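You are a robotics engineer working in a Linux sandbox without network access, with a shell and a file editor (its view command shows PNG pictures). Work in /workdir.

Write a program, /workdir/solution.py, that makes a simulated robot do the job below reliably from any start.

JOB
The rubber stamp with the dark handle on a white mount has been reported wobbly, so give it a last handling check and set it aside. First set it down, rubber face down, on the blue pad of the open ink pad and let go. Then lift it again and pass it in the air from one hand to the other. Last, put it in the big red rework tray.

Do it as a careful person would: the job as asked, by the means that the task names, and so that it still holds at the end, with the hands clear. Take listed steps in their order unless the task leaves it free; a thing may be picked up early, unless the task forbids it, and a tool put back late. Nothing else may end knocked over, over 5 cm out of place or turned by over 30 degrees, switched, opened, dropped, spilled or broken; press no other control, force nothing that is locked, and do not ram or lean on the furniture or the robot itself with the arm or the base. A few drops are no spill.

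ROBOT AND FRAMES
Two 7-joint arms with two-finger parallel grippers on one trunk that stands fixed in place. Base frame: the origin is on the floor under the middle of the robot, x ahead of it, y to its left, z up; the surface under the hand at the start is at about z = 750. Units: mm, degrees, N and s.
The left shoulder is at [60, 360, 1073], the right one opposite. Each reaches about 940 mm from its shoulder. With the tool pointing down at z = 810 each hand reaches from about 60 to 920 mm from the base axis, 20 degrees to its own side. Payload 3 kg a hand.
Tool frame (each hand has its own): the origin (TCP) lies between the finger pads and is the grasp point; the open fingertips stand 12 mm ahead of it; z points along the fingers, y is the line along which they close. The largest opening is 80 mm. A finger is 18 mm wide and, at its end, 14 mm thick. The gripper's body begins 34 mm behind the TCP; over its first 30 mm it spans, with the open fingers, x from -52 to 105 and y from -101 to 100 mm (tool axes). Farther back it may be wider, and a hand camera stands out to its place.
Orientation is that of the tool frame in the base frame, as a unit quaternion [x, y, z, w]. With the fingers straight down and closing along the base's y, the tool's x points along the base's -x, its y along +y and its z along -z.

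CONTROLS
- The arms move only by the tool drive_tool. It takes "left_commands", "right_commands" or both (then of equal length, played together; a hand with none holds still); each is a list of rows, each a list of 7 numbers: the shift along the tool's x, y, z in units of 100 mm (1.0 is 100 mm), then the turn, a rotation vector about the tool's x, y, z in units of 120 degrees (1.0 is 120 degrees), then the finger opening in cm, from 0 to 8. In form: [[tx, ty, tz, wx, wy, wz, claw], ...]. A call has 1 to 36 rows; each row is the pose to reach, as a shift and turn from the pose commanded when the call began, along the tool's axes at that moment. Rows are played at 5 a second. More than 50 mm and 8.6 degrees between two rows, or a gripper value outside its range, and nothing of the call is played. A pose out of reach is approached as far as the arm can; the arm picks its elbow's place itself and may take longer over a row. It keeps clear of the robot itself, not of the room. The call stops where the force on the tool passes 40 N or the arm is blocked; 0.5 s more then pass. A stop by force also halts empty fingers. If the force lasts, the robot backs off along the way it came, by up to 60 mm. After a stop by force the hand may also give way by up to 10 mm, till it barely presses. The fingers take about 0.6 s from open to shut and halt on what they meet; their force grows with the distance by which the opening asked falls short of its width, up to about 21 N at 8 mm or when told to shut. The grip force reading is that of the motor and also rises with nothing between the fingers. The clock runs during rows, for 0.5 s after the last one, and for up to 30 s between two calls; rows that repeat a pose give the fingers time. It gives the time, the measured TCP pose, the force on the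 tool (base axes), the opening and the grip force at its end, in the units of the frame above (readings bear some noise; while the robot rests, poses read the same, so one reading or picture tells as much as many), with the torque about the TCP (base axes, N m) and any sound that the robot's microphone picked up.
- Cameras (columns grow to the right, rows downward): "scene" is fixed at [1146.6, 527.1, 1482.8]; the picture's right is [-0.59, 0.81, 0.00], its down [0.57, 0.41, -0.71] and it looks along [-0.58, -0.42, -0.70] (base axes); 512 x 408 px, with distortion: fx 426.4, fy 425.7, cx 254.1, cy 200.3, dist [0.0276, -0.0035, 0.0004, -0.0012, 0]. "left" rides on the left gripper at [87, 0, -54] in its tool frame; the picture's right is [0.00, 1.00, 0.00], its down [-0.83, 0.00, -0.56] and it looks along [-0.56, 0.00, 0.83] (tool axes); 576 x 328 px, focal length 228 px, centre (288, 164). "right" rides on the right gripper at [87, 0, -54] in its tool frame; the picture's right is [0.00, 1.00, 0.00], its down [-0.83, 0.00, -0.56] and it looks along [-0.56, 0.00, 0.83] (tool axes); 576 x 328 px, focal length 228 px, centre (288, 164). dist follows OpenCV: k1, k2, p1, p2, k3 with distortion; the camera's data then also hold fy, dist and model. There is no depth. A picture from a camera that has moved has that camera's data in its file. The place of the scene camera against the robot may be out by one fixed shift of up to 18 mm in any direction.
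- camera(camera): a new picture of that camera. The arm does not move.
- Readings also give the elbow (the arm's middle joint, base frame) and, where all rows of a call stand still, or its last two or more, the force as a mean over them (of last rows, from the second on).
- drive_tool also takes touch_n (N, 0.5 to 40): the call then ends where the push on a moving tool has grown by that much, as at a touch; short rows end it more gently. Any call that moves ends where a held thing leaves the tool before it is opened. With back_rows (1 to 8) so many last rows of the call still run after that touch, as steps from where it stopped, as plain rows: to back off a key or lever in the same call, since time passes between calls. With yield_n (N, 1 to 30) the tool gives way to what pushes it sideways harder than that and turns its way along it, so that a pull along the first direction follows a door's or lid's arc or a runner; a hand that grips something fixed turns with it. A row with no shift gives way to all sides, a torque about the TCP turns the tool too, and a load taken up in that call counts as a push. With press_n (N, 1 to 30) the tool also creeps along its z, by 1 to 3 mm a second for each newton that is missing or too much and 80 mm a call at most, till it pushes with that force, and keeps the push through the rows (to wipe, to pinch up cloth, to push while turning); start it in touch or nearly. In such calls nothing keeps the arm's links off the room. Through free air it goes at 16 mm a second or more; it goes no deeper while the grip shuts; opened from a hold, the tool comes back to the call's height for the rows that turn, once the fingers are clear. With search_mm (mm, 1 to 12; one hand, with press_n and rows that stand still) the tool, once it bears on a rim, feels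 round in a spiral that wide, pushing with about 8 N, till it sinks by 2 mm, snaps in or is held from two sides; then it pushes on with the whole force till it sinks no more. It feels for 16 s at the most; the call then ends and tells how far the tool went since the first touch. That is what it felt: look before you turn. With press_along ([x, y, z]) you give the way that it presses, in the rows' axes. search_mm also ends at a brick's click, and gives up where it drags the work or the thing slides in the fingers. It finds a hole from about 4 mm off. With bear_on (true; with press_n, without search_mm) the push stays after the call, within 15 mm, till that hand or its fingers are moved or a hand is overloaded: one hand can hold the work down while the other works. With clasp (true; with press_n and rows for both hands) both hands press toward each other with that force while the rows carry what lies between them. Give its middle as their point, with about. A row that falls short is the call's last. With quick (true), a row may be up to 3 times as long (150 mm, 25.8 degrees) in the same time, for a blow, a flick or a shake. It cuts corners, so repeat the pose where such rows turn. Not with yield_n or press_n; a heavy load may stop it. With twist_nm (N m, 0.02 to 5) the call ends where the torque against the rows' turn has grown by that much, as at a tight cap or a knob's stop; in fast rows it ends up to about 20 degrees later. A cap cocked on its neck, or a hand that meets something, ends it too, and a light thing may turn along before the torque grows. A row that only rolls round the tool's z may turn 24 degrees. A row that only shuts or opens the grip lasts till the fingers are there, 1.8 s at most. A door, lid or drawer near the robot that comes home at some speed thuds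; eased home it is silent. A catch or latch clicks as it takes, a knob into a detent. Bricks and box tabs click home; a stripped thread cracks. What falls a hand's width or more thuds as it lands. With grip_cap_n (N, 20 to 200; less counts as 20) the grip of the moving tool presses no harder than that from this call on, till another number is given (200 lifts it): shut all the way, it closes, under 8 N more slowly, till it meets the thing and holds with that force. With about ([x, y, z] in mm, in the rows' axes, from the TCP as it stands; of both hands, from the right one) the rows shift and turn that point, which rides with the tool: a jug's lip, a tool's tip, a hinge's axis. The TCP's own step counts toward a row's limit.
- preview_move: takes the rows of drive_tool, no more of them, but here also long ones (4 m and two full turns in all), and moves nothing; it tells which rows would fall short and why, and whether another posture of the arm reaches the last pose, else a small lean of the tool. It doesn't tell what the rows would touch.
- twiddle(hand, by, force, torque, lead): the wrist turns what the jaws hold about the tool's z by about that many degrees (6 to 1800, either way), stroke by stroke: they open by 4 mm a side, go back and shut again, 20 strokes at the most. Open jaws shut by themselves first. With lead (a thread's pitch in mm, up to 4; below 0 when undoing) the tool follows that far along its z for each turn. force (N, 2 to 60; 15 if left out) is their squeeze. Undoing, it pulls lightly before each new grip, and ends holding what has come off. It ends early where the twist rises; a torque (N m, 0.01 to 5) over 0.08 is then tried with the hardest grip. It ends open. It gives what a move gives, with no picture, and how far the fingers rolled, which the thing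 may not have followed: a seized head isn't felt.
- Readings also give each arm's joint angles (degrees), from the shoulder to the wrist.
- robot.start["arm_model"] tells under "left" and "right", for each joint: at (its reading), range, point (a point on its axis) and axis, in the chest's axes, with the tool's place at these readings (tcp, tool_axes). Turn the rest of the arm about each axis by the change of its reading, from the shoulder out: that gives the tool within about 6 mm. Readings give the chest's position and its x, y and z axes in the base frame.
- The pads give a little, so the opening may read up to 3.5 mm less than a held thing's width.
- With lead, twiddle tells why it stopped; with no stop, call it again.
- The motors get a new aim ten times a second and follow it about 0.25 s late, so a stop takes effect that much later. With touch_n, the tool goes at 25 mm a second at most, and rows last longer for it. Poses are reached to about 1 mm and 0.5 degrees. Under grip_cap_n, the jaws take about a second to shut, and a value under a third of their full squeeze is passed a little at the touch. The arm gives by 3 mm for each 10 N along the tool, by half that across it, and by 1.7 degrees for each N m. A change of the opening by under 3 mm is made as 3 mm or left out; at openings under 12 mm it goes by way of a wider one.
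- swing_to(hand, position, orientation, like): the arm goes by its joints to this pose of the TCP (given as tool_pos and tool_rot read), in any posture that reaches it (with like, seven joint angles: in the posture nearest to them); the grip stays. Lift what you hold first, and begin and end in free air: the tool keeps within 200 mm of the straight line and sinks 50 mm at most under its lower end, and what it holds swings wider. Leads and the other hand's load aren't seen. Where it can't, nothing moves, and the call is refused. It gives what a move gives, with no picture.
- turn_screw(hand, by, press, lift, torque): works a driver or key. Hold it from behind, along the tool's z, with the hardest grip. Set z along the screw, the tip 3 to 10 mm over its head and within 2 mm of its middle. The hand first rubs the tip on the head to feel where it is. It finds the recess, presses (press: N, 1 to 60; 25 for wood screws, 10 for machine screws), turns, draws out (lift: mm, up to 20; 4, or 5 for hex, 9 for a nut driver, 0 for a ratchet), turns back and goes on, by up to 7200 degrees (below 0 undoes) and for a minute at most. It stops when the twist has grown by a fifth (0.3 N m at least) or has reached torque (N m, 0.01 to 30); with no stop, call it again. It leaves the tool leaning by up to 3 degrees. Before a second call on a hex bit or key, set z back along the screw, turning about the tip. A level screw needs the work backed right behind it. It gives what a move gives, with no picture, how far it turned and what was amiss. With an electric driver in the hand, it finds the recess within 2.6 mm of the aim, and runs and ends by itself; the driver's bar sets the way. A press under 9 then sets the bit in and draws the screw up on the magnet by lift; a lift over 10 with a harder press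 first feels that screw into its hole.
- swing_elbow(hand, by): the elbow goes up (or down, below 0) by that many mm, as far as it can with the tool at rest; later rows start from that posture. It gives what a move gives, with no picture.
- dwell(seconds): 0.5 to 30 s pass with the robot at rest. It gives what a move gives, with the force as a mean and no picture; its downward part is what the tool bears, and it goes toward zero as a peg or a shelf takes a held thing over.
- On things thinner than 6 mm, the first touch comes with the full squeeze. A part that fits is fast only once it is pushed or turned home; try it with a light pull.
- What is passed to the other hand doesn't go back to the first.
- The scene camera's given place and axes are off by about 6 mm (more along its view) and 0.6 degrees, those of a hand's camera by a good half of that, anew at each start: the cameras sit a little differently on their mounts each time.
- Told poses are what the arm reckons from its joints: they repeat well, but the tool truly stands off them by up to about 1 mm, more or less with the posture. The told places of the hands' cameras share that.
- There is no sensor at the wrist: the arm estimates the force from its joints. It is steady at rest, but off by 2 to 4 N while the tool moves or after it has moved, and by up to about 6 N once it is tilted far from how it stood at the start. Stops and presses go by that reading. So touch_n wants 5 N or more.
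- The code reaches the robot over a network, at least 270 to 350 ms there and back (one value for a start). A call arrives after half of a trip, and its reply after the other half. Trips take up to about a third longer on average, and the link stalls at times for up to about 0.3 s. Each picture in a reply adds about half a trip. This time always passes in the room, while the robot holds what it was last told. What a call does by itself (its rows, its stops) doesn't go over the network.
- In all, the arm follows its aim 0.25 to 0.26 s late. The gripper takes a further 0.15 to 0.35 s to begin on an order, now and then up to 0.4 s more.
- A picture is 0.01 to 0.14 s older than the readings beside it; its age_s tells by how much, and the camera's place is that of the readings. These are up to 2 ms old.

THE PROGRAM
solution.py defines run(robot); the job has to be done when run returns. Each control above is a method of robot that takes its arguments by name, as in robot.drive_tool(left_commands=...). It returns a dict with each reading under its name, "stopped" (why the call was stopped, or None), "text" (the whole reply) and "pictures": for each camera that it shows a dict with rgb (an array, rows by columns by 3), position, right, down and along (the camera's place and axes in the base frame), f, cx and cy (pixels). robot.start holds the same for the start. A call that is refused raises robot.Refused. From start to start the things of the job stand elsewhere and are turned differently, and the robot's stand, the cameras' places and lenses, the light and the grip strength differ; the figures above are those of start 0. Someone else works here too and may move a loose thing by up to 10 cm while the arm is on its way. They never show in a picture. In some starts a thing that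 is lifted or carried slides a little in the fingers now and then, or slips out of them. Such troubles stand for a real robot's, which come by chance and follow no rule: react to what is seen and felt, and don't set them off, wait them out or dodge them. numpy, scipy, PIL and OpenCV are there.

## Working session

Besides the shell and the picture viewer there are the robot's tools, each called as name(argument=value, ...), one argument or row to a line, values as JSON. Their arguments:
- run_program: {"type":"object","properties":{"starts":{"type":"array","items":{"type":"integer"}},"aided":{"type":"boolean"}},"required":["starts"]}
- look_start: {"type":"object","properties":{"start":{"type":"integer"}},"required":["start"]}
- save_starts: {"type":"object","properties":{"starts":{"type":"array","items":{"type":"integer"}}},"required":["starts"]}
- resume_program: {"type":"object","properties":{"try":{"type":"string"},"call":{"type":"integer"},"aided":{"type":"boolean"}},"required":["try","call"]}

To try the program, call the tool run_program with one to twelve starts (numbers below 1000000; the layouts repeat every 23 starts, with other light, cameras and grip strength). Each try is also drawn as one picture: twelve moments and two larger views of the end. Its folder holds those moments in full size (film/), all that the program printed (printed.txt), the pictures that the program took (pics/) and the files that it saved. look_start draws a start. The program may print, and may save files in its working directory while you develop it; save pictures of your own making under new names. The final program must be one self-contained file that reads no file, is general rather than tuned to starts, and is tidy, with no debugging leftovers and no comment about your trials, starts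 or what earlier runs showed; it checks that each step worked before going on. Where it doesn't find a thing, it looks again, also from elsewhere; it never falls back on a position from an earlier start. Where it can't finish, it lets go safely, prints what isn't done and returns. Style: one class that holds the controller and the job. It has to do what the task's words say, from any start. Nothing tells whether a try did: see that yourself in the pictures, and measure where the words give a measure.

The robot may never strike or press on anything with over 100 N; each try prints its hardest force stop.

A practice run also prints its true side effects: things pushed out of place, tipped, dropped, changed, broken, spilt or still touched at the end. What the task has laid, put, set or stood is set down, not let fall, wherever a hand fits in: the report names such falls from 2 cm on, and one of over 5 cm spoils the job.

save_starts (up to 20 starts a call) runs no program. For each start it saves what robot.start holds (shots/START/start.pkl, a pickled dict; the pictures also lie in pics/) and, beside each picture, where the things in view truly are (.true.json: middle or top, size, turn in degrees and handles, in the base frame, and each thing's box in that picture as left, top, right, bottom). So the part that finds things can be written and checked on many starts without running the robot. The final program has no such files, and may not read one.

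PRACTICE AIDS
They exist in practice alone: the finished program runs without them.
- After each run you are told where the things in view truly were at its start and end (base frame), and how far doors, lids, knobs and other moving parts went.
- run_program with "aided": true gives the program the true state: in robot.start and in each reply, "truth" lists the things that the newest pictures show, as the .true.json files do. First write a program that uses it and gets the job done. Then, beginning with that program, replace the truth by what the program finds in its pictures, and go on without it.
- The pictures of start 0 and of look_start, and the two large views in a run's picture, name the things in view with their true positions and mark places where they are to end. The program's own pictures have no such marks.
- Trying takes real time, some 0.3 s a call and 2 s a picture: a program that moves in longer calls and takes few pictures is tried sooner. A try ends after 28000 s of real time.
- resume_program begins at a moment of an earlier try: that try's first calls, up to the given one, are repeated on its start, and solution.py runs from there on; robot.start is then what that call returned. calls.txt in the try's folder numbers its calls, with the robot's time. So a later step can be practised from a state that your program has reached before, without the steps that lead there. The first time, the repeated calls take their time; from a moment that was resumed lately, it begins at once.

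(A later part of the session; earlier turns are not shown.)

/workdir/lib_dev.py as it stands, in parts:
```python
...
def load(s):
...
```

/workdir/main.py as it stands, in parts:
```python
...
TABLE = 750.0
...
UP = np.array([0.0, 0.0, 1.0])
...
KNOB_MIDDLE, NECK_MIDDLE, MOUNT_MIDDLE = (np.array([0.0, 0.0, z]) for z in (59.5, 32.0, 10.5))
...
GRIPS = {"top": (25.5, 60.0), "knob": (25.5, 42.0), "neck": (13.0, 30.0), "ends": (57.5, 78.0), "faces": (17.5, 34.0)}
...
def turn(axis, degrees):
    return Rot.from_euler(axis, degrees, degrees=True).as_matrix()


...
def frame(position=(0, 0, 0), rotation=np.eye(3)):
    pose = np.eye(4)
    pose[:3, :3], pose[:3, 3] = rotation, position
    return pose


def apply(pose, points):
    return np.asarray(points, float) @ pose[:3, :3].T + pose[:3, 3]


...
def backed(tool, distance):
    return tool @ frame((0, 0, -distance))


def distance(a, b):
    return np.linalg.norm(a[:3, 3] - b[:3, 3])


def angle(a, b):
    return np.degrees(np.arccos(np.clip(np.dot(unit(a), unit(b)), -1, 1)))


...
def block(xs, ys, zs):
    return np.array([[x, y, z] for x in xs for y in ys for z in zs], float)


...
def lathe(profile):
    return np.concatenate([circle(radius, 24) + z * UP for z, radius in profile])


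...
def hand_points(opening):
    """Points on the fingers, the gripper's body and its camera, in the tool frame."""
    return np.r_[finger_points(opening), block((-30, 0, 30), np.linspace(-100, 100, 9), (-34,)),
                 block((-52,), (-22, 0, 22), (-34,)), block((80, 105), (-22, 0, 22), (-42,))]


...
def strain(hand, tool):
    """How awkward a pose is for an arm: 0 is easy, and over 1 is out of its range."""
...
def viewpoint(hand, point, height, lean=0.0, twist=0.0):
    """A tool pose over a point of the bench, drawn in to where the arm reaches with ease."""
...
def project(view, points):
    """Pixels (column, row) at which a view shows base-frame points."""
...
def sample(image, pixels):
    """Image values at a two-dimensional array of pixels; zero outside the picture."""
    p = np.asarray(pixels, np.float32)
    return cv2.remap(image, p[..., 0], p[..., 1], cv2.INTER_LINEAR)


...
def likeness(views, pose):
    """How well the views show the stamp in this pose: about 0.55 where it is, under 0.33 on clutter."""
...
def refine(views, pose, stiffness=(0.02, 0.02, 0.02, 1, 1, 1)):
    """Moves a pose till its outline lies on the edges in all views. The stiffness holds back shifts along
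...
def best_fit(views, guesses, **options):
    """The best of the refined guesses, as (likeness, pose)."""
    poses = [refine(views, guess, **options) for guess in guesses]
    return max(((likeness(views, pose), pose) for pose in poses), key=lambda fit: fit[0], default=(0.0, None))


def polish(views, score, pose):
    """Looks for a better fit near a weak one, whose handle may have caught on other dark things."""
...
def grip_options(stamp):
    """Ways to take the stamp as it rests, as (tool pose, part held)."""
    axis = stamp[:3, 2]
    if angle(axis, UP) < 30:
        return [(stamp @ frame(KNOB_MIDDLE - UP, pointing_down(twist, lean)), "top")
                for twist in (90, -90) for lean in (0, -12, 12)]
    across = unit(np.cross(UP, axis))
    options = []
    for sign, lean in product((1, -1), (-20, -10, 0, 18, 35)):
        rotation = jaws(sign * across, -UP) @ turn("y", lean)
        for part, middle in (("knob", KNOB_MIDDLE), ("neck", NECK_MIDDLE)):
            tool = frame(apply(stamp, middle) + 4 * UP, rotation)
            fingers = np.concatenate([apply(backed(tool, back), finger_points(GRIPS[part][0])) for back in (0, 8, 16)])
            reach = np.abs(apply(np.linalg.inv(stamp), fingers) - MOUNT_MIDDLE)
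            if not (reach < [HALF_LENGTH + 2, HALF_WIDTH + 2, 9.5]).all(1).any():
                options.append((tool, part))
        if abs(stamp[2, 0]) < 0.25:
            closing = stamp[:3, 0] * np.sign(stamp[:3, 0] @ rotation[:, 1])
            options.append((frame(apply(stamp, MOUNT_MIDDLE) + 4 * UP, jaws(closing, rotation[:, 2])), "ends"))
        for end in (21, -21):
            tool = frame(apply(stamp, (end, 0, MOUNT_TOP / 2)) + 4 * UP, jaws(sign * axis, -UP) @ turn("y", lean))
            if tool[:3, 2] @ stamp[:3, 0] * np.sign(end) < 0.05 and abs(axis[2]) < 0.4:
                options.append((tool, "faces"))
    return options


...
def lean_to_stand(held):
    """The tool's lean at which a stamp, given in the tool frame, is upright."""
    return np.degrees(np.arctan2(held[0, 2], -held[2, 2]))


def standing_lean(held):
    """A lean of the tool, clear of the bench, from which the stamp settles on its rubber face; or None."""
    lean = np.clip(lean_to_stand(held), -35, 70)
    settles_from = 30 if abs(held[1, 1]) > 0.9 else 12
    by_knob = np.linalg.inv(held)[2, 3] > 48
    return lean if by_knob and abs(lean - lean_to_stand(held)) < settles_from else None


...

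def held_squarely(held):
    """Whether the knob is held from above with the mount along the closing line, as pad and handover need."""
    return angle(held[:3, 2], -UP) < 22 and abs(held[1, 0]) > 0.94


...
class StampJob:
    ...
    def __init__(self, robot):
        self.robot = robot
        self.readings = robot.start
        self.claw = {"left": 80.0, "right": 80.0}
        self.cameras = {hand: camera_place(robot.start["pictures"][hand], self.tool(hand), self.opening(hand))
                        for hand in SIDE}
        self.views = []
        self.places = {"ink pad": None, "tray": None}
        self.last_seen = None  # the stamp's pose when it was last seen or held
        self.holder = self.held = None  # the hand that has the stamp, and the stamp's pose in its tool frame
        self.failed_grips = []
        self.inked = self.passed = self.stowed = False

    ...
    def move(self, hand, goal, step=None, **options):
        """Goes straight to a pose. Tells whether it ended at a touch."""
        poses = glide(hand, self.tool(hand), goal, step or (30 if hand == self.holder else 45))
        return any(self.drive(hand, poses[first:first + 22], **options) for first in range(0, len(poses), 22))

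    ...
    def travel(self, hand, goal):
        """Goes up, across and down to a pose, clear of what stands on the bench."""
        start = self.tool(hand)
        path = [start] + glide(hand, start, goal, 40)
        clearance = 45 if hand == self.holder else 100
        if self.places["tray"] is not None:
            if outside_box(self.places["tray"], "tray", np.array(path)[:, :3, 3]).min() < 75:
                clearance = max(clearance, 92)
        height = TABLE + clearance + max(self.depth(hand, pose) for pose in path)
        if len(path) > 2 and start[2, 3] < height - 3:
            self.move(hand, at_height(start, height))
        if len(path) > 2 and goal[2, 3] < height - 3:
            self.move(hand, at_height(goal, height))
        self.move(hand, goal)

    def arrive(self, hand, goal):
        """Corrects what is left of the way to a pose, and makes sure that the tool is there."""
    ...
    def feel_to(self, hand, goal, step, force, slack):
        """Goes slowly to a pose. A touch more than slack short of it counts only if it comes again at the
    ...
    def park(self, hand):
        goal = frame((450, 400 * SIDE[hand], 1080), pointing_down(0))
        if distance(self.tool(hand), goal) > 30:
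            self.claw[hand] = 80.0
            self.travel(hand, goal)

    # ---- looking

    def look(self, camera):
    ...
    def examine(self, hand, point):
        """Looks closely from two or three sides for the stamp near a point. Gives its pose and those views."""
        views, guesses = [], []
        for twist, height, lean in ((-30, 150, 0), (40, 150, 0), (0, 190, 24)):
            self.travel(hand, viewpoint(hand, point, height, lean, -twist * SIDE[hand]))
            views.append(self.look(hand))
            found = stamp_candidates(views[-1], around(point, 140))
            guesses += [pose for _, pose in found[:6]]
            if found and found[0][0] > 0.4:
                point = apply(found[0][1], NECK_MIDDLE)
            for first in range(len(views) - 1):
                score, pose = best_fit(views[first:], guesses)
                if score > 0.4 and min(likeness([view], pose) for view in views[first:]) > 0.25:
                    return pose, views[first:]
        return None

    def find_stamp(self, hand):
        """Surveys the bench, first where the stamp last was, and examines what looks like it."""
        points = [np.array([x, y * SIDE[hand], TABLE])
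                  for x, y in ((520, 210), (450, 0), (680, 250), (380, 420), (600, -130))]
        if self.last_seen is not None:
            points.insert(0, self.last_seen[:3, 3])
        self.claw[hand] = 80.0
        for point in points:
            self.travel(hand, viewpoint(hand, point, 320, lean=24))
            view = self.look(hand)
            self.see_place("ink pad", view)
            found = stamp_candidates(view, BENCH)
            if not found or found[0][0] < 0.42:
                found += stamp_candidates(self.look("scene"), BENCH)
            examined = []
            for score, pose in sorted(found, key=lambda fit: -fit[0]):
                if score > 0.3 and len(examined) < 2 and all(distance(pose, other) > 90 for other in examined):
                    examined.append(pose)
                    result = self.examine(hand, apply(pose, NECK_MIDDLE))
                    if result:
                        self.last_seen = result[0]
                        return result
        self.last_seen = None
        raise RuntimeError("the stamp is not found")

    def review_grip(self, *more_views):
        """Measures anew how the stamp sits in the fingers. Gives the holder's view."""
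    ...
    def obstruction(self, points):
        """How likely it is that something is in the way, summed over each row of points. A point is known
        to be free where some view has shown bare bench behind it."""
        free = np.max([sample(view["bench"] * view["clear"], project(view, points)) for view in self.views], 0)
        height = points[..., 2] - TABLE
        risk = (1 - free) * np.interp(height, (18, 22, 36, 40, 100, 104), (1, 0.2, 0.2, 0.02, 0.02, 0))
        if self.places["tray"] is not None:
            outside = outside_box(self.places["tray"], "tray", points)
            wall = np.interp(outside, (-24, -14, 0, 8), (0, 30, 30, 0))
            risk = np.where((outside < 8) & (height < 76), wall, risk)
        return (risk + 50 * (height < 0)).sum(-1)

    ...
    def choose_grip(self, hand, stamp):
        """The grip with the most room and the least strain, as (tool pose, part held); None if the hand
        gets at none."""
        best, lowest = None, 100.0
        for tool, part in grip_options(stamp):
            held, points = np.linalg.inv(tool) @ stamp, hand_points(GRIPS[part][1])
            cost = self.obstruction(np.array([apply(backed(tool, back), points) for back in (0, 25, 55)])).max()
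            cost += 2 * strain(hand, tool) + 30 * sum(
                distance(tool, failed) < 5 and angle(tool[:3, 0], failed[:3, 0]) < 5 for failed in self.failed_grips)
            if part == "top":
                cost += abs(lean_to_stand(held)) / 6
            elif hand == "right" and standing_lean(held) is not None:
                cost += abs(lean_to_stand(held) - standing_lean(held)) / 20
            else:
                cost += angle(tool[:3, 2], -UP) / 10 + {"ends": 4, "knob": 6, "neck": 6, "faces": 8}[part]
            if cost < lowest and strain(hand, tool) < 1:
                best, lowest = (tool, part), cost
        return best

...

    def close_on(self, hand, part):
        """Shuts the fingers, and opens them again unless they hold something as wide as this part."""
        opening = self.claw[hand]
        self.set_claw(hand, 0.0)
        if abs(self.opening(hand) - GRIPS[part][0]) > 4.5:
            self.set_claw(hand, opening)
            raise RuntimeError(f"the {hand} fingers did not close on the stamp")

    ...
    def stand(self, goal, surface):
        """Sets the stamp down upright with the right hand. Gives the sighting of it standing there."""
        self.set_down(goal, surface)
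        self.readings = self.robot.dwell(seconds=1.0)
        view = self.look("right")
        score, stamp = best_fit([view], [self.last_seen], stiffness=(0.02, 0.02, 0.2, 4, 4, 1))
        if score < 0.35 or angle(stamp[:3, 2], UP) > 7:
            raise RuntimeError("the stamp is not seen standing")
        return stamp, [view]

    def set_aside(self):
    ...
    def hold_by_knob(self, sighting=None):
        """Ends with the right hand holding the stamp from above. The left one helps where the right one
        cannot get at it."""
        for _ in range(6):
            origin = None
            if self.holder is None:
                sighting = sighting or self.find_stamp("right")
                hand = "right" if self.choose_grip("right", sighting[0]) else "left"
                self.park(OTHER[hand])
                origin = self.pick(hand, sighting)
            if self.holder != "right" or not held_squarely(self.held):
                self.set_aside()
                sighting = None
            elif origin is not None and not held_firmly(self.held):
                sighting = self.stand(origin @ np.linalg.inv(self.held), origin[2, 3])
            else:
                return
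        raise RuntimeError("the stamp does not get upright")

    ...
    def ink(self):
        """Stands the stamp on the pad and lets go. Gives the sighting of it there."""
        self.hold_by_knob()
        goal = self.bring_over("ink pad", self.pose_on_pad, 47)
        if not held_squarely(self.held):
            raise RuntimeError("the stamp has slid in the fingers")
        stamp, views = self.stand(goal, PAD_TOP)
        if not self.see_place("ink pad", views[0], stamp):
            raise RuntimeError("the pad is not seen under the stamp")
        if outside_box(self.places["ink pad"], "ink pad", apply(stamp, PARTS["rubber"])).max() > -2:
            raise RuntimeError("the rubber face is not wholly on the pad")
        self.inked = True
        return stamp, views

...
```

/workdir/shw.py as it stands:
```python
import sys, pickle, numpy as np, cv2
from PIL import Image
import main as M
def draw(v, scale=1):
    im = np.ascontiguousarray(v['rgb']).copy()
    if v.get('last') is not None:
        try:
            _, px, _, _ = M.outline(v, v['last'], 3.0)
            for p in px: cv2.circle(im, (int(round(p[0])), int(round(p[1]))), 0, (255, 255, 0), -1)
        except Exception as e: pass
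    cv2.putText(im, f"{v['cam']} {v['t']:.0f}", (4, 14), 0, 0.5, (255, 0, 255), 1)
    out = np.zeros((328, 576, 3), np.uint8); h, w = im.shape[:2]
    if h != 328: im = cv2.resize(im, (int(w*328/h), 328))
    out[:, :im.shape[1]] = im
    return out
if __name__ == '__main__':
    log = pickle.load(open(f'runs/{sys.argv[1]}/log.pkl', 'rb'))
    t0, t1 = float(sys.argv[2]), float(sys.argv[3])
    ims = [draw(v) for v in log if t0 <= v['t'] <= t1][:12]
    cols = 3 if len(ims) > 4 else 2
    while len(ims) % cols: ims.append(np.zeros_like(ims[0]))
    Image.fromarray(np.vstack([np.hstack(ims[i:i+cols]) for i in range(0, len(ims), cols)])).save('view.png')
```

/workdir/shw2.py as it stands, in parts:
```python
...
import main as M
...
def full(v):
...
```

```bash
cd /workdir && cat > t4.py <<'EOF'
import pickle, numpy as np, glob, sys, re
import main as M
from shw2 import full
HANDLE = M.lathe([(30, 3), (40, 3), (50, 6), (59.5, 9), (68, 6)])
MOUNT = M.block(np.linspace(-25, 25, 11), (-9, 0, 9), (6, 15))
def presence(view, pose):
    out = []
    for pts, im in ((HANDLE, view['looks'][..., 0].copy()), (MOUNT, 1 - view['bench'])):
        px = M.project(view, M.apply(pose, pts))[None]
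        clear = M.sample(view['clear'], px)[0]
        out.append((M.sample(im, px)[0] * clear).sum() / max(clear.sum(), 1))
    return out
rng = np.random.default_rng(0)
for run in sorted(glob.glob('runs/00[89]_*')):
    log = [v for v in pickle.load(open(run + '/log.pkl', 'rb')) if v['cam'] != 'scene']
    lines = open(run + '/trace.txt').read().splitlines()
    times = [float(l.split()[0]) for l in lines if '> pick' in l]
    seen = []
    for t in times:
        for v in [v for v in log if v['t'] > t][:2]:
            if v['last'] is None or v['t'] > t + 16: continue
            if any(np.abs(v['position'] - k).max() < 4 for k in seen): continue
            seen.append(v['position'])
            w = full(v); p = v['last']
            err = np.linalg.norm(M.apply(p, (0, 0, 37)) - v['truth']['centre']) if v['truth'] else -1
            pr = presence(w, p); lk = M.likeness([w], p)
            offs = [min(presence(w, M.frame(M.turn('z', a)[:, 0] * 15) @ p)) for a in range(0, 360, 60)]
            if lk < 0.25 or min(pr) < 0.8 or err > 6:
                print(run[5:], round(v['t']), 'err', round(err), 'like %.2f' % lk, 'dark %.2f notbench %.2f' % tuple(pr), 'off15', np.round(offs, 1))
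EOF
python t4.py
```

```text
008_start0 38 err 68 like 0.02 dark 0.59 notbench 1.00 off15 [0.6 0.  0.  0.  0.2 0.9]
008_start0 42 err 68 like 0.01 dark 0.27 notbench 0.94 off15 [0.  0.1 0.1 0.3 0.7 0.1]
008_start0 66 err 45 like 0.08 dark 0.32 notbench 0.85 off15 [0.2 0.  0.3 0.7 0.8 0.3]
008_start0 69 err 45 like 0.02 dark 0.14 notbench 0.43 off15 [0.  0.  0.3 0.2 0.1 0. ]
008_start2 37 err 65 like 0.00 dark 0.06 notbench 0.02 off15 [0.  0.  0.1 0.  0.1 0.2]
008_start2 40 err 65 like 0.00 dark 0.00 notbench 0.00 off15 [0. 0. 0. 0. 0. 0.]
008_start2 65 err 58 like 0.00 dark 0.08 notbench 0.27 off15 [0.  0.  0.1 0.  0.1 0.1]
008_start2 69 err 58 like 0.00 dark 0.00 notbench 0.03 off15 [0. 0. 0. 0. 0. 0.]
008_start2 131 err 11 like 0.11 dark 0.57 notbench 0.99 off15 [0.  0.  0.2 0.7 0.6 0.1]
008_start2 135 err 11 like 0.11 dark 0.61 notbench 0.95 off15 [0.3 0.  0.1 0.7 0.6 0.5]
009_start13 113 err 78 like 0.00 dark 0.00 notbench 0.00 off15 [0. 0. 0. 0. 0. 0.]
009_start13 119 err 78 like 0.00 dark 0.00 notbench 0.03 off15 [0. 0. 0. 0. 0. 0.]
009_start13 135 err 2 like 0.30 dark 0.78 notbench 1.00 off15 [0.4 0.9 0.6 0.6 0.5 0.4]
009_start13 175 err 1 like 0.21 dark 0.98 notbench 1.00 off15 [0.8 0.8 0.9 1.  0.8 0.8]
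009_start13 278 err 2 like 0.24 dark 0.67 notbench 1.00 off15 [0.3 0.4 0.4 0.2 0.4 0.9]
009_start14 102 err 2 like 0.22 dark 0.96 notbench 0.90 off15 [0.7 0.3 0.4 0.9 0.4 0.4]
009_start14 111 err 2 like 0.57 dark 0.79 notbench 1.00 off15 [0.8 0.5 0.4 0.4 0.3 0.4]
009_start16 101 err 2 like 0.22 dark 0.97 notbench 1.00 off15 [0.5 0.7 0.8 0.9 0.8 0.5]
009_start16 140 err 2 like 0.13 dark 0.98 notbench 1.00 off15 [0.8 1.  0.9 0.9 0.8 0.8]
009_start16 237 err 70 like 0.00 dark 0.00 notbench 1.00 off15 [0. 0. 0. 0. 0. 0.]
009_start16 244 err 70 like 0.00 dark 0.00 notbench 1.00 off15 [0. 0. 0. 0. 0. 0.]
009_start16 256 err 3 like 0.30 dark 0.75 notbench 1.00 off15 [0.1 0.2 0.5 0.1 0.3 0.5]
009_start16 260 err 3 like 0.00 dark 0.50 notbench 1.00 off15 [0.4 0.3 0.3 0.4 0.4 0.5]
009_start16 285 err 2 like 0.09 dark 0.95 notbench 1.00 off15 [0.3 0.7 0.7 0.4 0.  0.4]
009_start17 106 err 2 like 0.23 dark 0.94 notbench 0.82 off15 [0.6 0.5 0.4 0.8 0.4 0.2]
009_start17 182 err 3 like 0.19 dark 0.94 notbench 0.68 off15 [0.6 0.4 0.3 0.7 0.4 0.2]
009_start18 106 err 1 like 0.24 dark 0.99 notbench 1.00 off15 [0.8 1.  0.9 0.8 0.9 0.8]
009_start19 104 err 2 like 0.25 dark 0.96 notbench 1.00 off15 [0.8 0.7 0.2 0.6 0.7 0.2]
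009_start19 161 err 4 like 0.20 dark 0.96 notbench 1.00 off15 [0.7 0.7 0.2 0.5 0.6 0.2]
009_start20 72 err 2 like 0.17 dark 0.95 notbench 0.99 off15 [0.8 0.9 1.  0.9 0.8 0.9]
009_start20 160 err 3 like 0.43 dark 0.79 notbench 1.00 off15 [0.4 0.2 0.3 0.8 0.2 0.2]
009_start20 215 err 3 like 0.16 dark 0.96 notbench 1.00 off15 [0.6 1.  0.8 0.6 0.5 0.8]
009_start20 280 err 1 like 0.11 dark 0.98 notbench 0.95 off15 [1.  0.8 0.7 0.8 0.8 0.9]
009_start20 382 err 3 like 0.21 dark 0.60 notbench 1.00 off15 [0.5 0.5 0.5 0.  0.1 0.4]
009_start20 586 err 4 like 0.05 dark 0.19 notbench 1.00 off15 [0.5 0.5 0.1 0.  0.  0.3]
009_start20 609 err 3 like 0.24 dark 0.56 notbench 1.00 off15 [0.6 0.6 0.5 0.1 0.1 0.4]
```

```bash
cd /workdir && python - <<'EOF'
import json, glob, numpy as np
for s in range(23):
    things = {}
    for f in glob.glob(f'shots/{s}/**/*.true.json', recursive=True):
        d = json.load(open(f))
        d = d if isinstance(d, list) else d.get('things', d)
        for t in d: things[t['name']] = t
    if s == 0: print(json.dumps(list(things.values()))[:3000])
    c = {k: np.array(t.get('centre', t.get('top'))) for k, t in things.items()}
    st = c.get('rubber stamp'); pad = [v for k, v in c.items() if 'pad' in k]
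    pot = [v for k, v in c.items() if 'pot' in k or 'glue' in k or 'jar' in k]
    print(s, 'stamp', st, 'pad', pad[0] if pad else None, 'pot', pot[0] if pot else None, [round(np.linalg.norm((pot[0]-x)[:2])) for x in (st, pad[0])] if pot and pad and st is not None else list(c))
EOF
```

```text
[{"name": "rubber stamp", "centre": [634.0, -235.0, 787.0], "size": [58.0, 27.0, 74.0], "yaw": -149.0, "tilt": 0, "foot_top_z": [750.0, 824.0], "box": [0, 143, 56, 188]}, {"name": "ink pad", "centre": [504.0, 76.0, 758.0], "size": [110.0, 144.0, 16.0], "yaw": 8.0, "tilt": 0, "foot_top_z": [750.0, 766.0], "box": [123, 29, 252, 126]}, {"name": "rework tray", "centre": [610.0, 330.0, 785.0], "size": [400.0, 300.0, 70.0], "yaw": 180.0, "tilt": 0, "foot_top_z": [750.0, 820.0], "box": [254, 0, 571, 254]}, {"name": "bench brush", "centre": [700.0, -330.0, 767.0], "size": [95.0, 36.0, 34.0], "yaw": -90.0, "tilt": 0, "foot_top_z": [750.0, 784.0], "box": [0, 182, 32, 205]}, {"name": "parts scale tare button", "centre": [694.0, 15.0, 769.0], "handles": [[694.0, 15.0, 771.0]], "moves": "slides", "axis": [0.0, 0.0, -1.0], "now": -0.0, "shut_open": [0.0, 2.0], "box": [178, 186, 188, 194]}, {"name": "marker pen", "centre": [760.0, -80.0, 759.0], "size": [135.0, 20.0, 18.0], "yaw": -172.0, "tilt": 0, "foot_top_z": [750.0, 768.0], "box": [125, 184, 163, 231]}, {"name": "parts scale", "centre": [780.0, 70.0, 759.0], "size": [170.0, 220.0, 18.0], "yaw": -90.0, "tilt": 0, "foot_top_z": [750.0, 768.0], "box": [166, 177, 265, 254]}, {"name": "flux cleaner wick pot", "centre": [890.0, -200.0, 799.0], "size": [72.0, 72.0, 98.0], "yaw": 180.0, "tilt": 0, "foot_top_z": [750.0, 848.0], "box": [73, 238, 134, 295]}]
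0 stamp [ 634. -235.  787.] pad [504.  76. 758.] pot [ 890. -200.  799.] [258, 475]
1 stamp [ 622. -242.  787.] pad [427. -15. 758.] pot [ 840. -250.  799.] [218, 475]
2 stamp [ 544. -321.  787.] pad [511. -64. 758.] pot [ 890. -250.  799.] [353, 422]
3 stamp [ 360. -235.  787.] pad [452. -52. 758.] pot [ 840. -250.  799.] [480, 436]
4 stamp [ 409. -296.  787.] pad [ 574. -215.  758.] pot None ['rubber stamp', 'ink pad', 'rework tray', 'bench brush', 'marker pen', 'parts scale tare button', 'lot book']
5 stamp [ 749. -172.  787.] pad [518. -17. 758.] pot [ 940. -200.  799.] [193, 460]
6 stamp [ 668. -246.  787.] pad [457. -79. 758.] pot None ['rubber stamp', 'ink pad', 'rework tray', 'parts scale', 'parts scale tare button', 'bench brush']
7 stamp [ 570. -223.  787.] pad [ 662. -137.  758.] pot None ['rubber stamp', 'ink pad', 'rework tray', 'bench brush', 'lot book', 'marker pen']
8 stamp [ 438. -122.  787.] pad [ 572. -222.  758.] pot None ['rubber stamp', 'ink pad', 'rework tray', 'bench brush', 'parts scale tare button', 'parts scale', 'marker pen']
9 stamp [ 467. -318.  787.] pad [536.   7. 758.] pot [ 940. -200.  799.] [487, 454]
10 stamp [500. -21. 787.] pad [ 640. -177.  758.] pot None ['rubber stamp', 'ink pad', 'rework tray', 'parts scale tare button', 'marker pen', 'bench brush']
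11 stamp [ 462. -378.  787.] pad [ 495. -223.  758.] pot None ['rubber stamp', 'ink pad', 'rework tray', 'bench brush', 'parts scale tare button', 'lot book', 'parts scale', 'marker pen']
12 stamp [ 356. -305.  787.] pad [515.   4. 758.] pot [ 840. -250.  799.] [487, 412]
13 stamp [ 617. -397.  787.] pad [ 535. -218.  758.] pot None ['rubber stamp', 'ink pad', 'rework tray', 'parts scale tare button', 'parts scale', 'marker pen', 'bench brush']
14 stamp [ 544. -207.  787.] pad [432.  54. 758.] pot [ 840. -250.  799.] [299, 509]
15 stamp [ 334. -256.  787.] pad [335. -59. 758.] pot [ 740. -200.  799.] [410, 429]
16 stamp [ 405. -315.  787.] pad [511. -50. 758.] pot [ 890. -250.  799.] [489, 429]
17 stamp [ 483. -124.  787.] pad [ 597. -267.  758.] pot None ['rubber stamp', 'ink pad', 'rework tray', 'parts scale tare button', 'bench brush', 'marker pen']
18 stamp [ 550. -242.  787.] pad [475. -46. 758.] pot [ 840. -250.  799.] [290, 418]
19 stamp [ 491. -412.  787.] pad [ 504. -131.  758.] pot [ 840. -250.  799.] [385, 356]
20 stamp [ 635. -151.  787.] pad [433. -61. 758.] pot [ 740. -200.  799.] [116, 337]
21 stamp [ 349. -258.  787.] pad [345.  27. 758.] pot [ 740. -200.  799.] [395, 456]
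22 stamp [ 575. -374.  787.] pad [ 588. -168.  758.] pot None ['rubber stamp', 'ink pad', 'rework tray', 'bench brush', 'parts scale tare button', 'marker pen']
```

```bash
cd /workdir && cp main.py main_v2.py && python - <<'EOF'
s = open('main.py').read()
def rep(a, b, n=1):
    global s
    assert s.count(a) == n, (a, s.count(a))
    s = s.replace(a, b)

rep('''                for twist in (90, -90) for lean in (0, -12, 12)]''',
    '''                for twist in range(0, 360, 15) for lean in (0, -12, 12)]''')

rep('''def held_squarely(held):
    """Whether the knob is held from above with the mount along the closing line, as pad and handover need."""
    return angle(held[:3, 2], -UP) < 22 and abs(held[1, 0]) > 0.94
''', '''def skew(held):
    """The angle between the mount's length and the fingers' closing line."""
    return np.degrees(np.arccos(min(1.0, abs(held[1, 0]))))
''')

rep('''        self.failed_grips = []
''', '''        self.doubted = None  # a pose at which the stamp did not show as the hand came near
        self.failed_grips = []
''')

rep('''        clearance = 45 if hand == self.holder else 100''', '''        clearance = 48 if hand == self.holder else 108''')

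rep('''                score, pose = best_fit(views[first:], guesses)
                if score > 0.4 and min(likeness([view], pose) for view in views[first:]) > 0.25:
                    return pose, views[first:]
''', '''                score, pose = best_fit(views[first:], guesses)
                if 0.2 < score < 0.5:
                    score, pose = polish(views[first:], score, pose)
                needed = 0.28 if len(views[first:]) > 2 else 0.4
                if score > needed and min(likeness([view], pose) for view in views[first:]) > 0.65 * needed:
                    return pose, views[first:]
''')

a = s.index('            examined = []\n'); b = s.index('        self.last_seen = None\n        raise RuntimeError("the stamp is not found")')
s = s[:a] + '''            leads = []
            for score, pose in sorted(found, key=lambda fit: -fit[0]):
                known = leads if score > 0.42 else leads + examined
                if score > 0.2 and len(leads) < 2 and all(distance(pose, other) > 80 for other in known):
                    leads.append(pose)
            if self.last_seen is not None and all(distance(self.last_seen, other) > 80 for other in leads + examined):
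                leads.append(self.last_seen)
            for pose in leads:
                examined.append(pose)
                sighting = self.examine(hand, apply(pose, NECK_MIDDLE))
                if sighting:
                    self.last_seen = sighting[0]
                    return sighting
''' + s[b:]
rep('''        self.claw[hand] = 80.0
        for point in points:
            self.travel(hand, viewpoint(hand, point, 320, lean=24))''', '''        self.claw[hand] = 80.0
        examined = []
        for point in points:
            self.travel(hand, viewpoint(hand, point, 320, lean=24))''')

rep('''        to be free where some view has shown bare bench behind it."""
        free = np.max([sample(view["bench"] * view["clear"], project(view, points)) for view in self.views], 0)
        height = points[..., 2] - TABLE
        risk = (1 - free) * np.interp(height, (18, 22, 36, 40, 100, 104), (1, 0.2, 0.2, 0.02, 0.02, 0))
''', '''        to be free where some view has shown bare bench behind it, or behind a point below it."""
        height = points[..., 2] - TABLE
        column = [points - share * height[..., None] * UP for share in (0, 0.5, 1)]
        free = np.zeros(height.shape)
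        for view in self.views:
            bare = view["bench"] * view["clear"]
            free = np.max([free] + [sample(bare, project(view, level)) for level in column], 0)
        risk = (1 - free) * np.interp(height, (18, 22, 102, 106), (1, 0.4, 0.4, 0))
''')

a = s.index('        best, lowest = None, 100.0\n'); b = s.index('    def close_on')
s = s[:a] + '''        options = [(tool, part) for tool, part in grip_options(stamp) if strain(hand, tool) < 1]
        if not options:
            return None
        paths = [apply(backed(tool, back), hand_points(GRIPS[part][1])) for tool, part in options for back in (0, 25, 55)]
        costs = self.obstruction(np.array(paths)).reshape(-1, 3).max(1)
        for index, (tool, part) in enumerate(options):
            held = np.linalg.inv(tool) @ stamp
            cost = 2 * strain(hand, tool) + sum(
                np.interp(distance(tool, failed) + angle(tool[:3, 0], failed[:3, 0]), (5, 10, 50), (30, 2, 0))
                for failed in self.failed_grips)
            if part == "top":
                cost += abs(lean_to_stand(held)) / 6 + min(skew(held), 30) / 30 + 6 * (not self.ready(held))
            elif hand == "right" and standing_lean(held) is not None:
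                cost += abs(lean_to_stand(held) - standing_lean(held)) / 20
            else:
                cost += angle(tool[:3, 2], -UP) / 10 + {"ends": 4, "knob": 6, "neck": 6, "faces": 8}[part]
            costs[index] += cost
        return options[costs.argmin()] if costs.min() < 100 else None

    def ready(self, held):
        """Whether a grip suits the next step: from above for the pad, and also square for the handover."""
        return self.passed or (angle(held[:3, 2], -UP) < 22 and (not self.inked or skew(held) < 20))

    def expect(self, stamp, shown):
        """Breaks off an approach where the stamp does not show, unless a new search has found it at the
        very place where it did not show before."""
        if not shown and (self.doubted is None or distance(self.doubted, stamp) > 5):
            self.doubted = stamp
            raise RuntimeError("the stamp is no longer where it was")

    def pick(self, hand, sighting):
        """Picks the stamp up where it was sighted. Gives the pose that it had there."""
        stamp, views = sighting
        choice = self.choose_grip(hand, stamp)
        if choice is None:
            raise RuntimeError(f"the {hand} hand cannot get at the stamp")
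        goal, part = choice
        grip = np.linalg.inv(stamp) @ goal
        self.claw[hand] = GRIPS[part][1]
        hover = backed(goal, 55)
        if angle(self.tool(hand)[:3, 0], hover[:3, 0]) > 8 or distance(self.tool(hand), hover) > 25:
            self.travel(hand, hover)
        view = self.look(hand)
        checked = refine(views + [view], stamp)
        self.expect(stamp, likeness([view], checked) > 0.17 and distance(checked, stamp) < 6)
        goal = checked @ grip
        self.failed_grips.append(goal)
        self.arrive(hand, backed(goal, 55))
        self.feel_to(hand, goal, 5, 7, 3.5)
        if distance(self.tool(hand), goal) > 3.5:
            raise RuntimeError("something is in the fingers' way")
        self.expect(stamp, likeness([self.look(hand)], checked) > 0.1)
        self.close_on(hand, part)
        self.doubted, self.failed_grips = None, []
        self.holder, self.held = hand, np.linalg.inv(self.tool(hand)) @ checked
        self.move(hand, frame(45 * UP) @ self.tool(hand), 15)
        self.review_grip()
        return checked

''' + s[b:]

rep('''        if score < 0.35 or angle(stamp[:3, 2], UP) > 7:
            raise RuntimeError("the stamp is not seen standing")
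        return stamp, [view]
''', '''        stamp, views = (stamp, [view]) if score > 0.35 else self.find_stamp("right")
        if angle(stamp[:3, 2], UP) > 7:
            raise RuntimeError("the stamp is not standing")
        return stamp, views
''')
rep('self.holder != "right" or not held_squarely(self.held)', 'self.holder != "right" or not self.ready(self.held)')
rep('if not held_squarely(self.held):', 'if not self.ready(self.held):', 2)
open('main.py', 'w').write(s)
EOF
grep -n "held_squarely" main.py hook.py; python -c "import main"; cat main.py hook.py > solution.py
```

```text
(no output)
```

run_program(
  starts=[20,21,22,0,2,15],
  aided=true,
)

```text
start 20: the program ran to its end; ended at 143 s after 87 calls; force stops 0; side effects: none; picture: runs/010_start20/film.png
truly, at the start (base frame, mm): rubber stamp middle [635.0, -151.0, 787.0], turned 142.0 degrees; ink pad top [424.0, -26.0, 764.0], turned -166.0 degrees; rework tray middle [435.0, 385.0, 785.0], turned -174.0 degrees; flux cleaner wick pot middle [740.0, -200.0, 799.0], turned -180.0 degrees; marker pen middle [610.0, -80.0, 759.0], turned -172.0 degrees; bench brush middle [550.0, -330.0, 767.0], turned -90.0 degrees; parts scale tare button middle [544.0, 15.0, 769.0], slid to -0.0 (shut 0.0, open 2.0); ink pad middle [433.0, -61.0, 758.0], turned -166.0 degrees; parts scale middle [630.0, 70.0, 759.0], turned -90.0 degrees; lot book middle [555.0, -470.0, 753.0], turned -90.0 degrees; brass standoff middle [879.0, 49.0, 767.0], turned -155.0 degrees
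truly, at the end (base frame, mm): rubber stamp middle [465.0, 385.0, 767.0], turned -82.0 degrees; ink pad top [424.0, -26.0, 764.0], turned -166.0 degrees; rework tray middle [435.0, 385.0, 785.0], turned -174.0 degrees; bench brush middle [550.0, -330.0, 767.0], turned -90.0 degrees; lot book middle [555.0, -470.0, 753.0], turned -90.0 degrees; parts scale middle [630.0, 70.0, 759.0], turned -90.0 degrees; parts scale tare button middle [544.0, 15.0, 769.0], slid to -0.0 (shut 0.0, open 2.0)
truly, parts that move: parts scale tare button slides from 0 (shut) to 2 (open) mm: -0 at the start, -0 to -0 on the way, -0 at the end
Done: the stamp was inked, passed from hand to hand and laid in the rework tray.

start 21: the program ran to its end; ended at 101 s after 58 calls; force stops 0; side effects: none; picture: runs/010_start21/film.png
truly, at the start (base frame, mm): rubber stamp middle [349.0, -258.0, 787.0], turned 84.0 degrees; ink pad top [314.0, 46.0, 764.0], turned -121.0 degrees; rework tray middle [570.0, 373.0, 785.0], turned 90.0 degrees; marker pen middle [610.0, -80.0, 759.0], turned -172.0 degrees; parts scale tare button middle [544.0, 15.0, 769.0], slid to -0.0 (shut 0.0, open 2.0); bench brush middle [550.0, -330.0, 767.0], turned -90.0 degrees; flux cleaner wick pot middle [740.0, -200.0, 799.0], turned -180.0 degrees; parts scale middle [630.0, 70.0, 759.0], turned -90.0 degrees; ink pad middle [345.0, 27.0, 758.0], turned -121.0 degrees
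truly, at the end (base frame, mm): rubber stamp middle [570.0, 346.0, 767.0], turned 179.0 degrees; ink pad top [314.0, 46.0, 764.0], turned -121.0 degrees; rework tray middle [570.0, 373.0, 785.0], turned 90.0 degrees; bench brush middle [550.0, -330.0, 767.0], turned -90.0 degrees; parts scale middle [630.0, 70.0, 759.0], turned -90.0 degrees; lot book middle [555.0, -470.0, 753.0], turned -90.0 degrees; parts scale tare button middle [544.0, 15.0, 769.0], slid to -0.0 (shut 0.0, open 2.0); ink pad middle [345.0, 27.0, 758.0], turned -121.0 degrees; brass standoff middle [879.0, 91.0, 767.0], turned 169.0 degrees
truly, parts that move: parts scale tare button slides from 0 (shut) to 2 (open) mm: -0 at the start, -0 to -0 on the way, -0 at the end
Done: the stamp was inked, passed from hand to hand and laid in the rework tray.

start 22: the program ran to its end; ended at 93 s after 58 calls; force stops 0; side effects: none; picture: runs/010_start22/film.png
truly, at the start (base frame, mm): rubber stamp middle [575.0, -374.0, 787.0], turned 0.0 degrees; ink pad top [575.0, -202.0, 764.0], turned -22.0 degrees; rework tray middle [666.0, 324.0, 785.0], turned -169.0 degrees; ink pad middle [588.0, -168.0, 758.0], turned -22.0 degrees; bench brush middle [750.0, -380.0, 767.0], turned -90.0 degrees; parts scale tare button middle [744.0, -35.0, 769.0], slid to -0.0 (shut 0.0, open 2.0); marker pen middle [810.0, -130.0, 759.0], turned -172.0 degrees
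truly, at the end (base frame, mm): rubber stamp middle [671.0, 297.0, 767.0], turned 10.0 degrees; ink pad top [575.0, -202.0, 764.0], turned -22.0 degrees; rework tray middle [666.0, 324.0, 785.0], turned -169.0 degrees; parts scale middle [830.0, 20.0, 759.0], turned -90.0 degrees; parts scale tare button middle [744.0, -35.0, 769.0], slid to -0.0 (shut 0.0, open 2.0); ink pad middle [588.0, -168.0, 758.0], turned -22.0 degrees; bench brush middle [750.0, -380.0, 767.0], turned -90.0 degrees
truly, parts that move: parts scale tare button slides from 0 (shut) to 2 (open) mm: -0 at the start, -0 to -0 on the way, -0 at the end
Done: the stamp was inked, passed from hand to hand and laid in the rework tray.

start 0: the program ran to its end; ended at 149 s after 93 calls; force stops 0; side effects: none; picture: runs/010_start0/film.png
truly, at the start (base frame, mm): rubber stamp middle [634.0, -235.0, 787.0], turned -149.0 degrees; ink pad top [509.0, 40.0, 764.0], turned 8.0 degrees; rework tray middle [610.0, 330.0, 785.0], turned 180.0 degrees; ink pad middle [504.0, 76.0, 758.0], turned 8.0 degrees; bench brush middle [700.0, -330.0, 767.0], turned -90.0 degrees; parts scale tare button middle [694.0, 15.0, 769.0], slid to -0.0 (shut 0.0, open 2.0); marker pen middle [760.0, -80.0, 759.0], turned -172.0 degrees; parts scale middle [780.0, 70.0, 759.0], turned -90.0 degrees; flux cleaner wick pot middle [890.0, -200.0, 799.0], turned 180.0 degrees
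truly, at the end (base frame, mm): rubber stamp middle [611.0, 296.0, 767.0], turned 179.0 degrees; ink pad top [509.0, 40.0, 764.0], turned 8.0 degrees; rework tray middle [610.0, 330.0, 785.0], turned 180.0 degrees; ink pad middle [504.0, 76.0, 758.0], turned 8.0 degrees; parts scale middle [780.0, 70.0, 759.0], turned -90.0 degrees; parts scale tare button middle [694.0, 15.0, 769.0], slid to -0.0 (shut 0.0, open 2.0); bench brush middle [700.0, -330.0, 767.0], turned -90.0 degrees; lot book middle [705.0, -470.0, 753.0], turned -90.0 degrees
truly, parts that move: parts scale tare button slides from 0 (shut) to 2 (open) mm: -0 at the start, -0 to -0 on the way, -0 at the end
Done: the stamp was inked, passed from hand to hand and laid in the rework tray.

start 2: the program ran to its end; ended at 91 s after 56 calls; force stops 0; side effects: none; picture: runs/010_start2/film.png
truly, at the start (base frame, mm): rubber stamp middle [544.0, -321.0, 787.0], turned 40.0 degrees; ink pad top [496.0, -97.0, 764.0], turned -25.0 degrees; rework tray middle [560.0, 355.0, 785.0], turned -160.0 degrees; bench brush middle [700.0, -380.0, 767.0], turned -90.0 degrees; marker pen middle [760.0, -130.0, 759.0], turned -172.0 degrees; ink pad middle [511.0, -64.0, 758.0], turned -25.0 degrees; parts scale tare button middle [694.0, -35.0, 769.0], slid to -0.0 (shut 0.0, open 2.0); flux cleaner wick pot middle [890.0, -250.0, 799.0], turned 180.0 degrees
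truly, at the end (base frame, mm): rubber stamp middle [568.0, 328.0, 767.0], turned 21.0 degrees; ink pad top [496.0, -97.0, 764.0], turned -25.0 degrees; rework tray middle [560.0, 355.0, 785.0], turned -160.0 degrees; bench brush middle [700.0, -380.0, 767.0], turned -90.0 degrees; lot book middle [705.0, -520.0, 753.0], turned -90.0 degrees; parts scale middle [780.0, 20.0, 759.0], turned -90.0 degrees; parts scale tare button middle [694.0, -35.0, 769.0], slid to -0.0 (shut 0.0, open 2.0)
truly, parts that move: parts scale tare button slides from 0 (shut) to 2 (open) mm: -0 at the start, -0 to -0 on the way, -0 at the end
Done: the stamp was inked, passed from hand to hand and laid in the rework tray.

start 15: the program ran to its end; ended at 100 s after 59 calls; force stops 0; side effects: none; picture: runs/010_start15/film.png
truly, at the start (base frame, mm): rubber stamp middle [334.0, -256.0, 787.0], turned -134.0 degrees; ink pad top [324.0, -94.0, 764.0], turned -17.0 degrees; rework tray middle [647.0, 402.0, 785.0], turned 10.0 degrees; flux cleaner wick pot middle [740.0, -200.0, 799.0], turned -180.0 degrees; marker pen middle [610.0, -80.0, 759.0], turned -172.0 degrees; bench brush middle [550.0, -330.0, 767.0], turned -90.0 degrees; parts scale tare button middle [544.0, 15.0, 769.0], slid to -0.0 (shut 0.0, open 2.0); parts scale middle [630.0, 70.0, 759.0], turned -90.0 degrees; ink pad middle [335.0, -59.0, 758.0], turned -17.0 degrees; lot book middle [555.0, -470.0, 753.0], turned -90.0 degrees
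truly, at the end (base frame, mm): rubber stamp middle [653.0, 374.0, 767.0], turned -171.0 degrees; ink pad top [324.0, -94.0, 764.0], turned -17.0 degrees; rework tray middle [647.0, 402.0, 785.0], turned 10.0 degrees; bench brush middle [550.0, -330.0, 767.0], turned -90.0 degrees; lot book middle [555.0, -470.0, 753.0], turned -90.0 degrees; parts scale middle [630.0, 70.0, 759.0], turned -90.0 degrees; brass standoff middle [879.0, 91.0, 767.0], turned 169.0 degrees; parts scale tare button middle [544.0, 15.0, 769.0], slid to -0.0 (shut 0.0, open 2.0); brass standoff middle [879.0, 70.0, 767.0], turned -173.0 degrees; brass standoff middle [915.0, 91.0, 767.0], turned 160.0 degrees; steel parts dish middle [900.0, 70.0, 771.0], turned 180.0 degrees; brass standoff middle [879.0, 49.0, 767.0], turned -155.0 degrees
truly, parts that move: parts scale tare button slides from 0 (shut) to 2 (open) mm: -0 at the start, -0 to -0 on the way, -0 at the end
Done: the stamp was inked, passed from hand to hand and laid in the rework tray.
```

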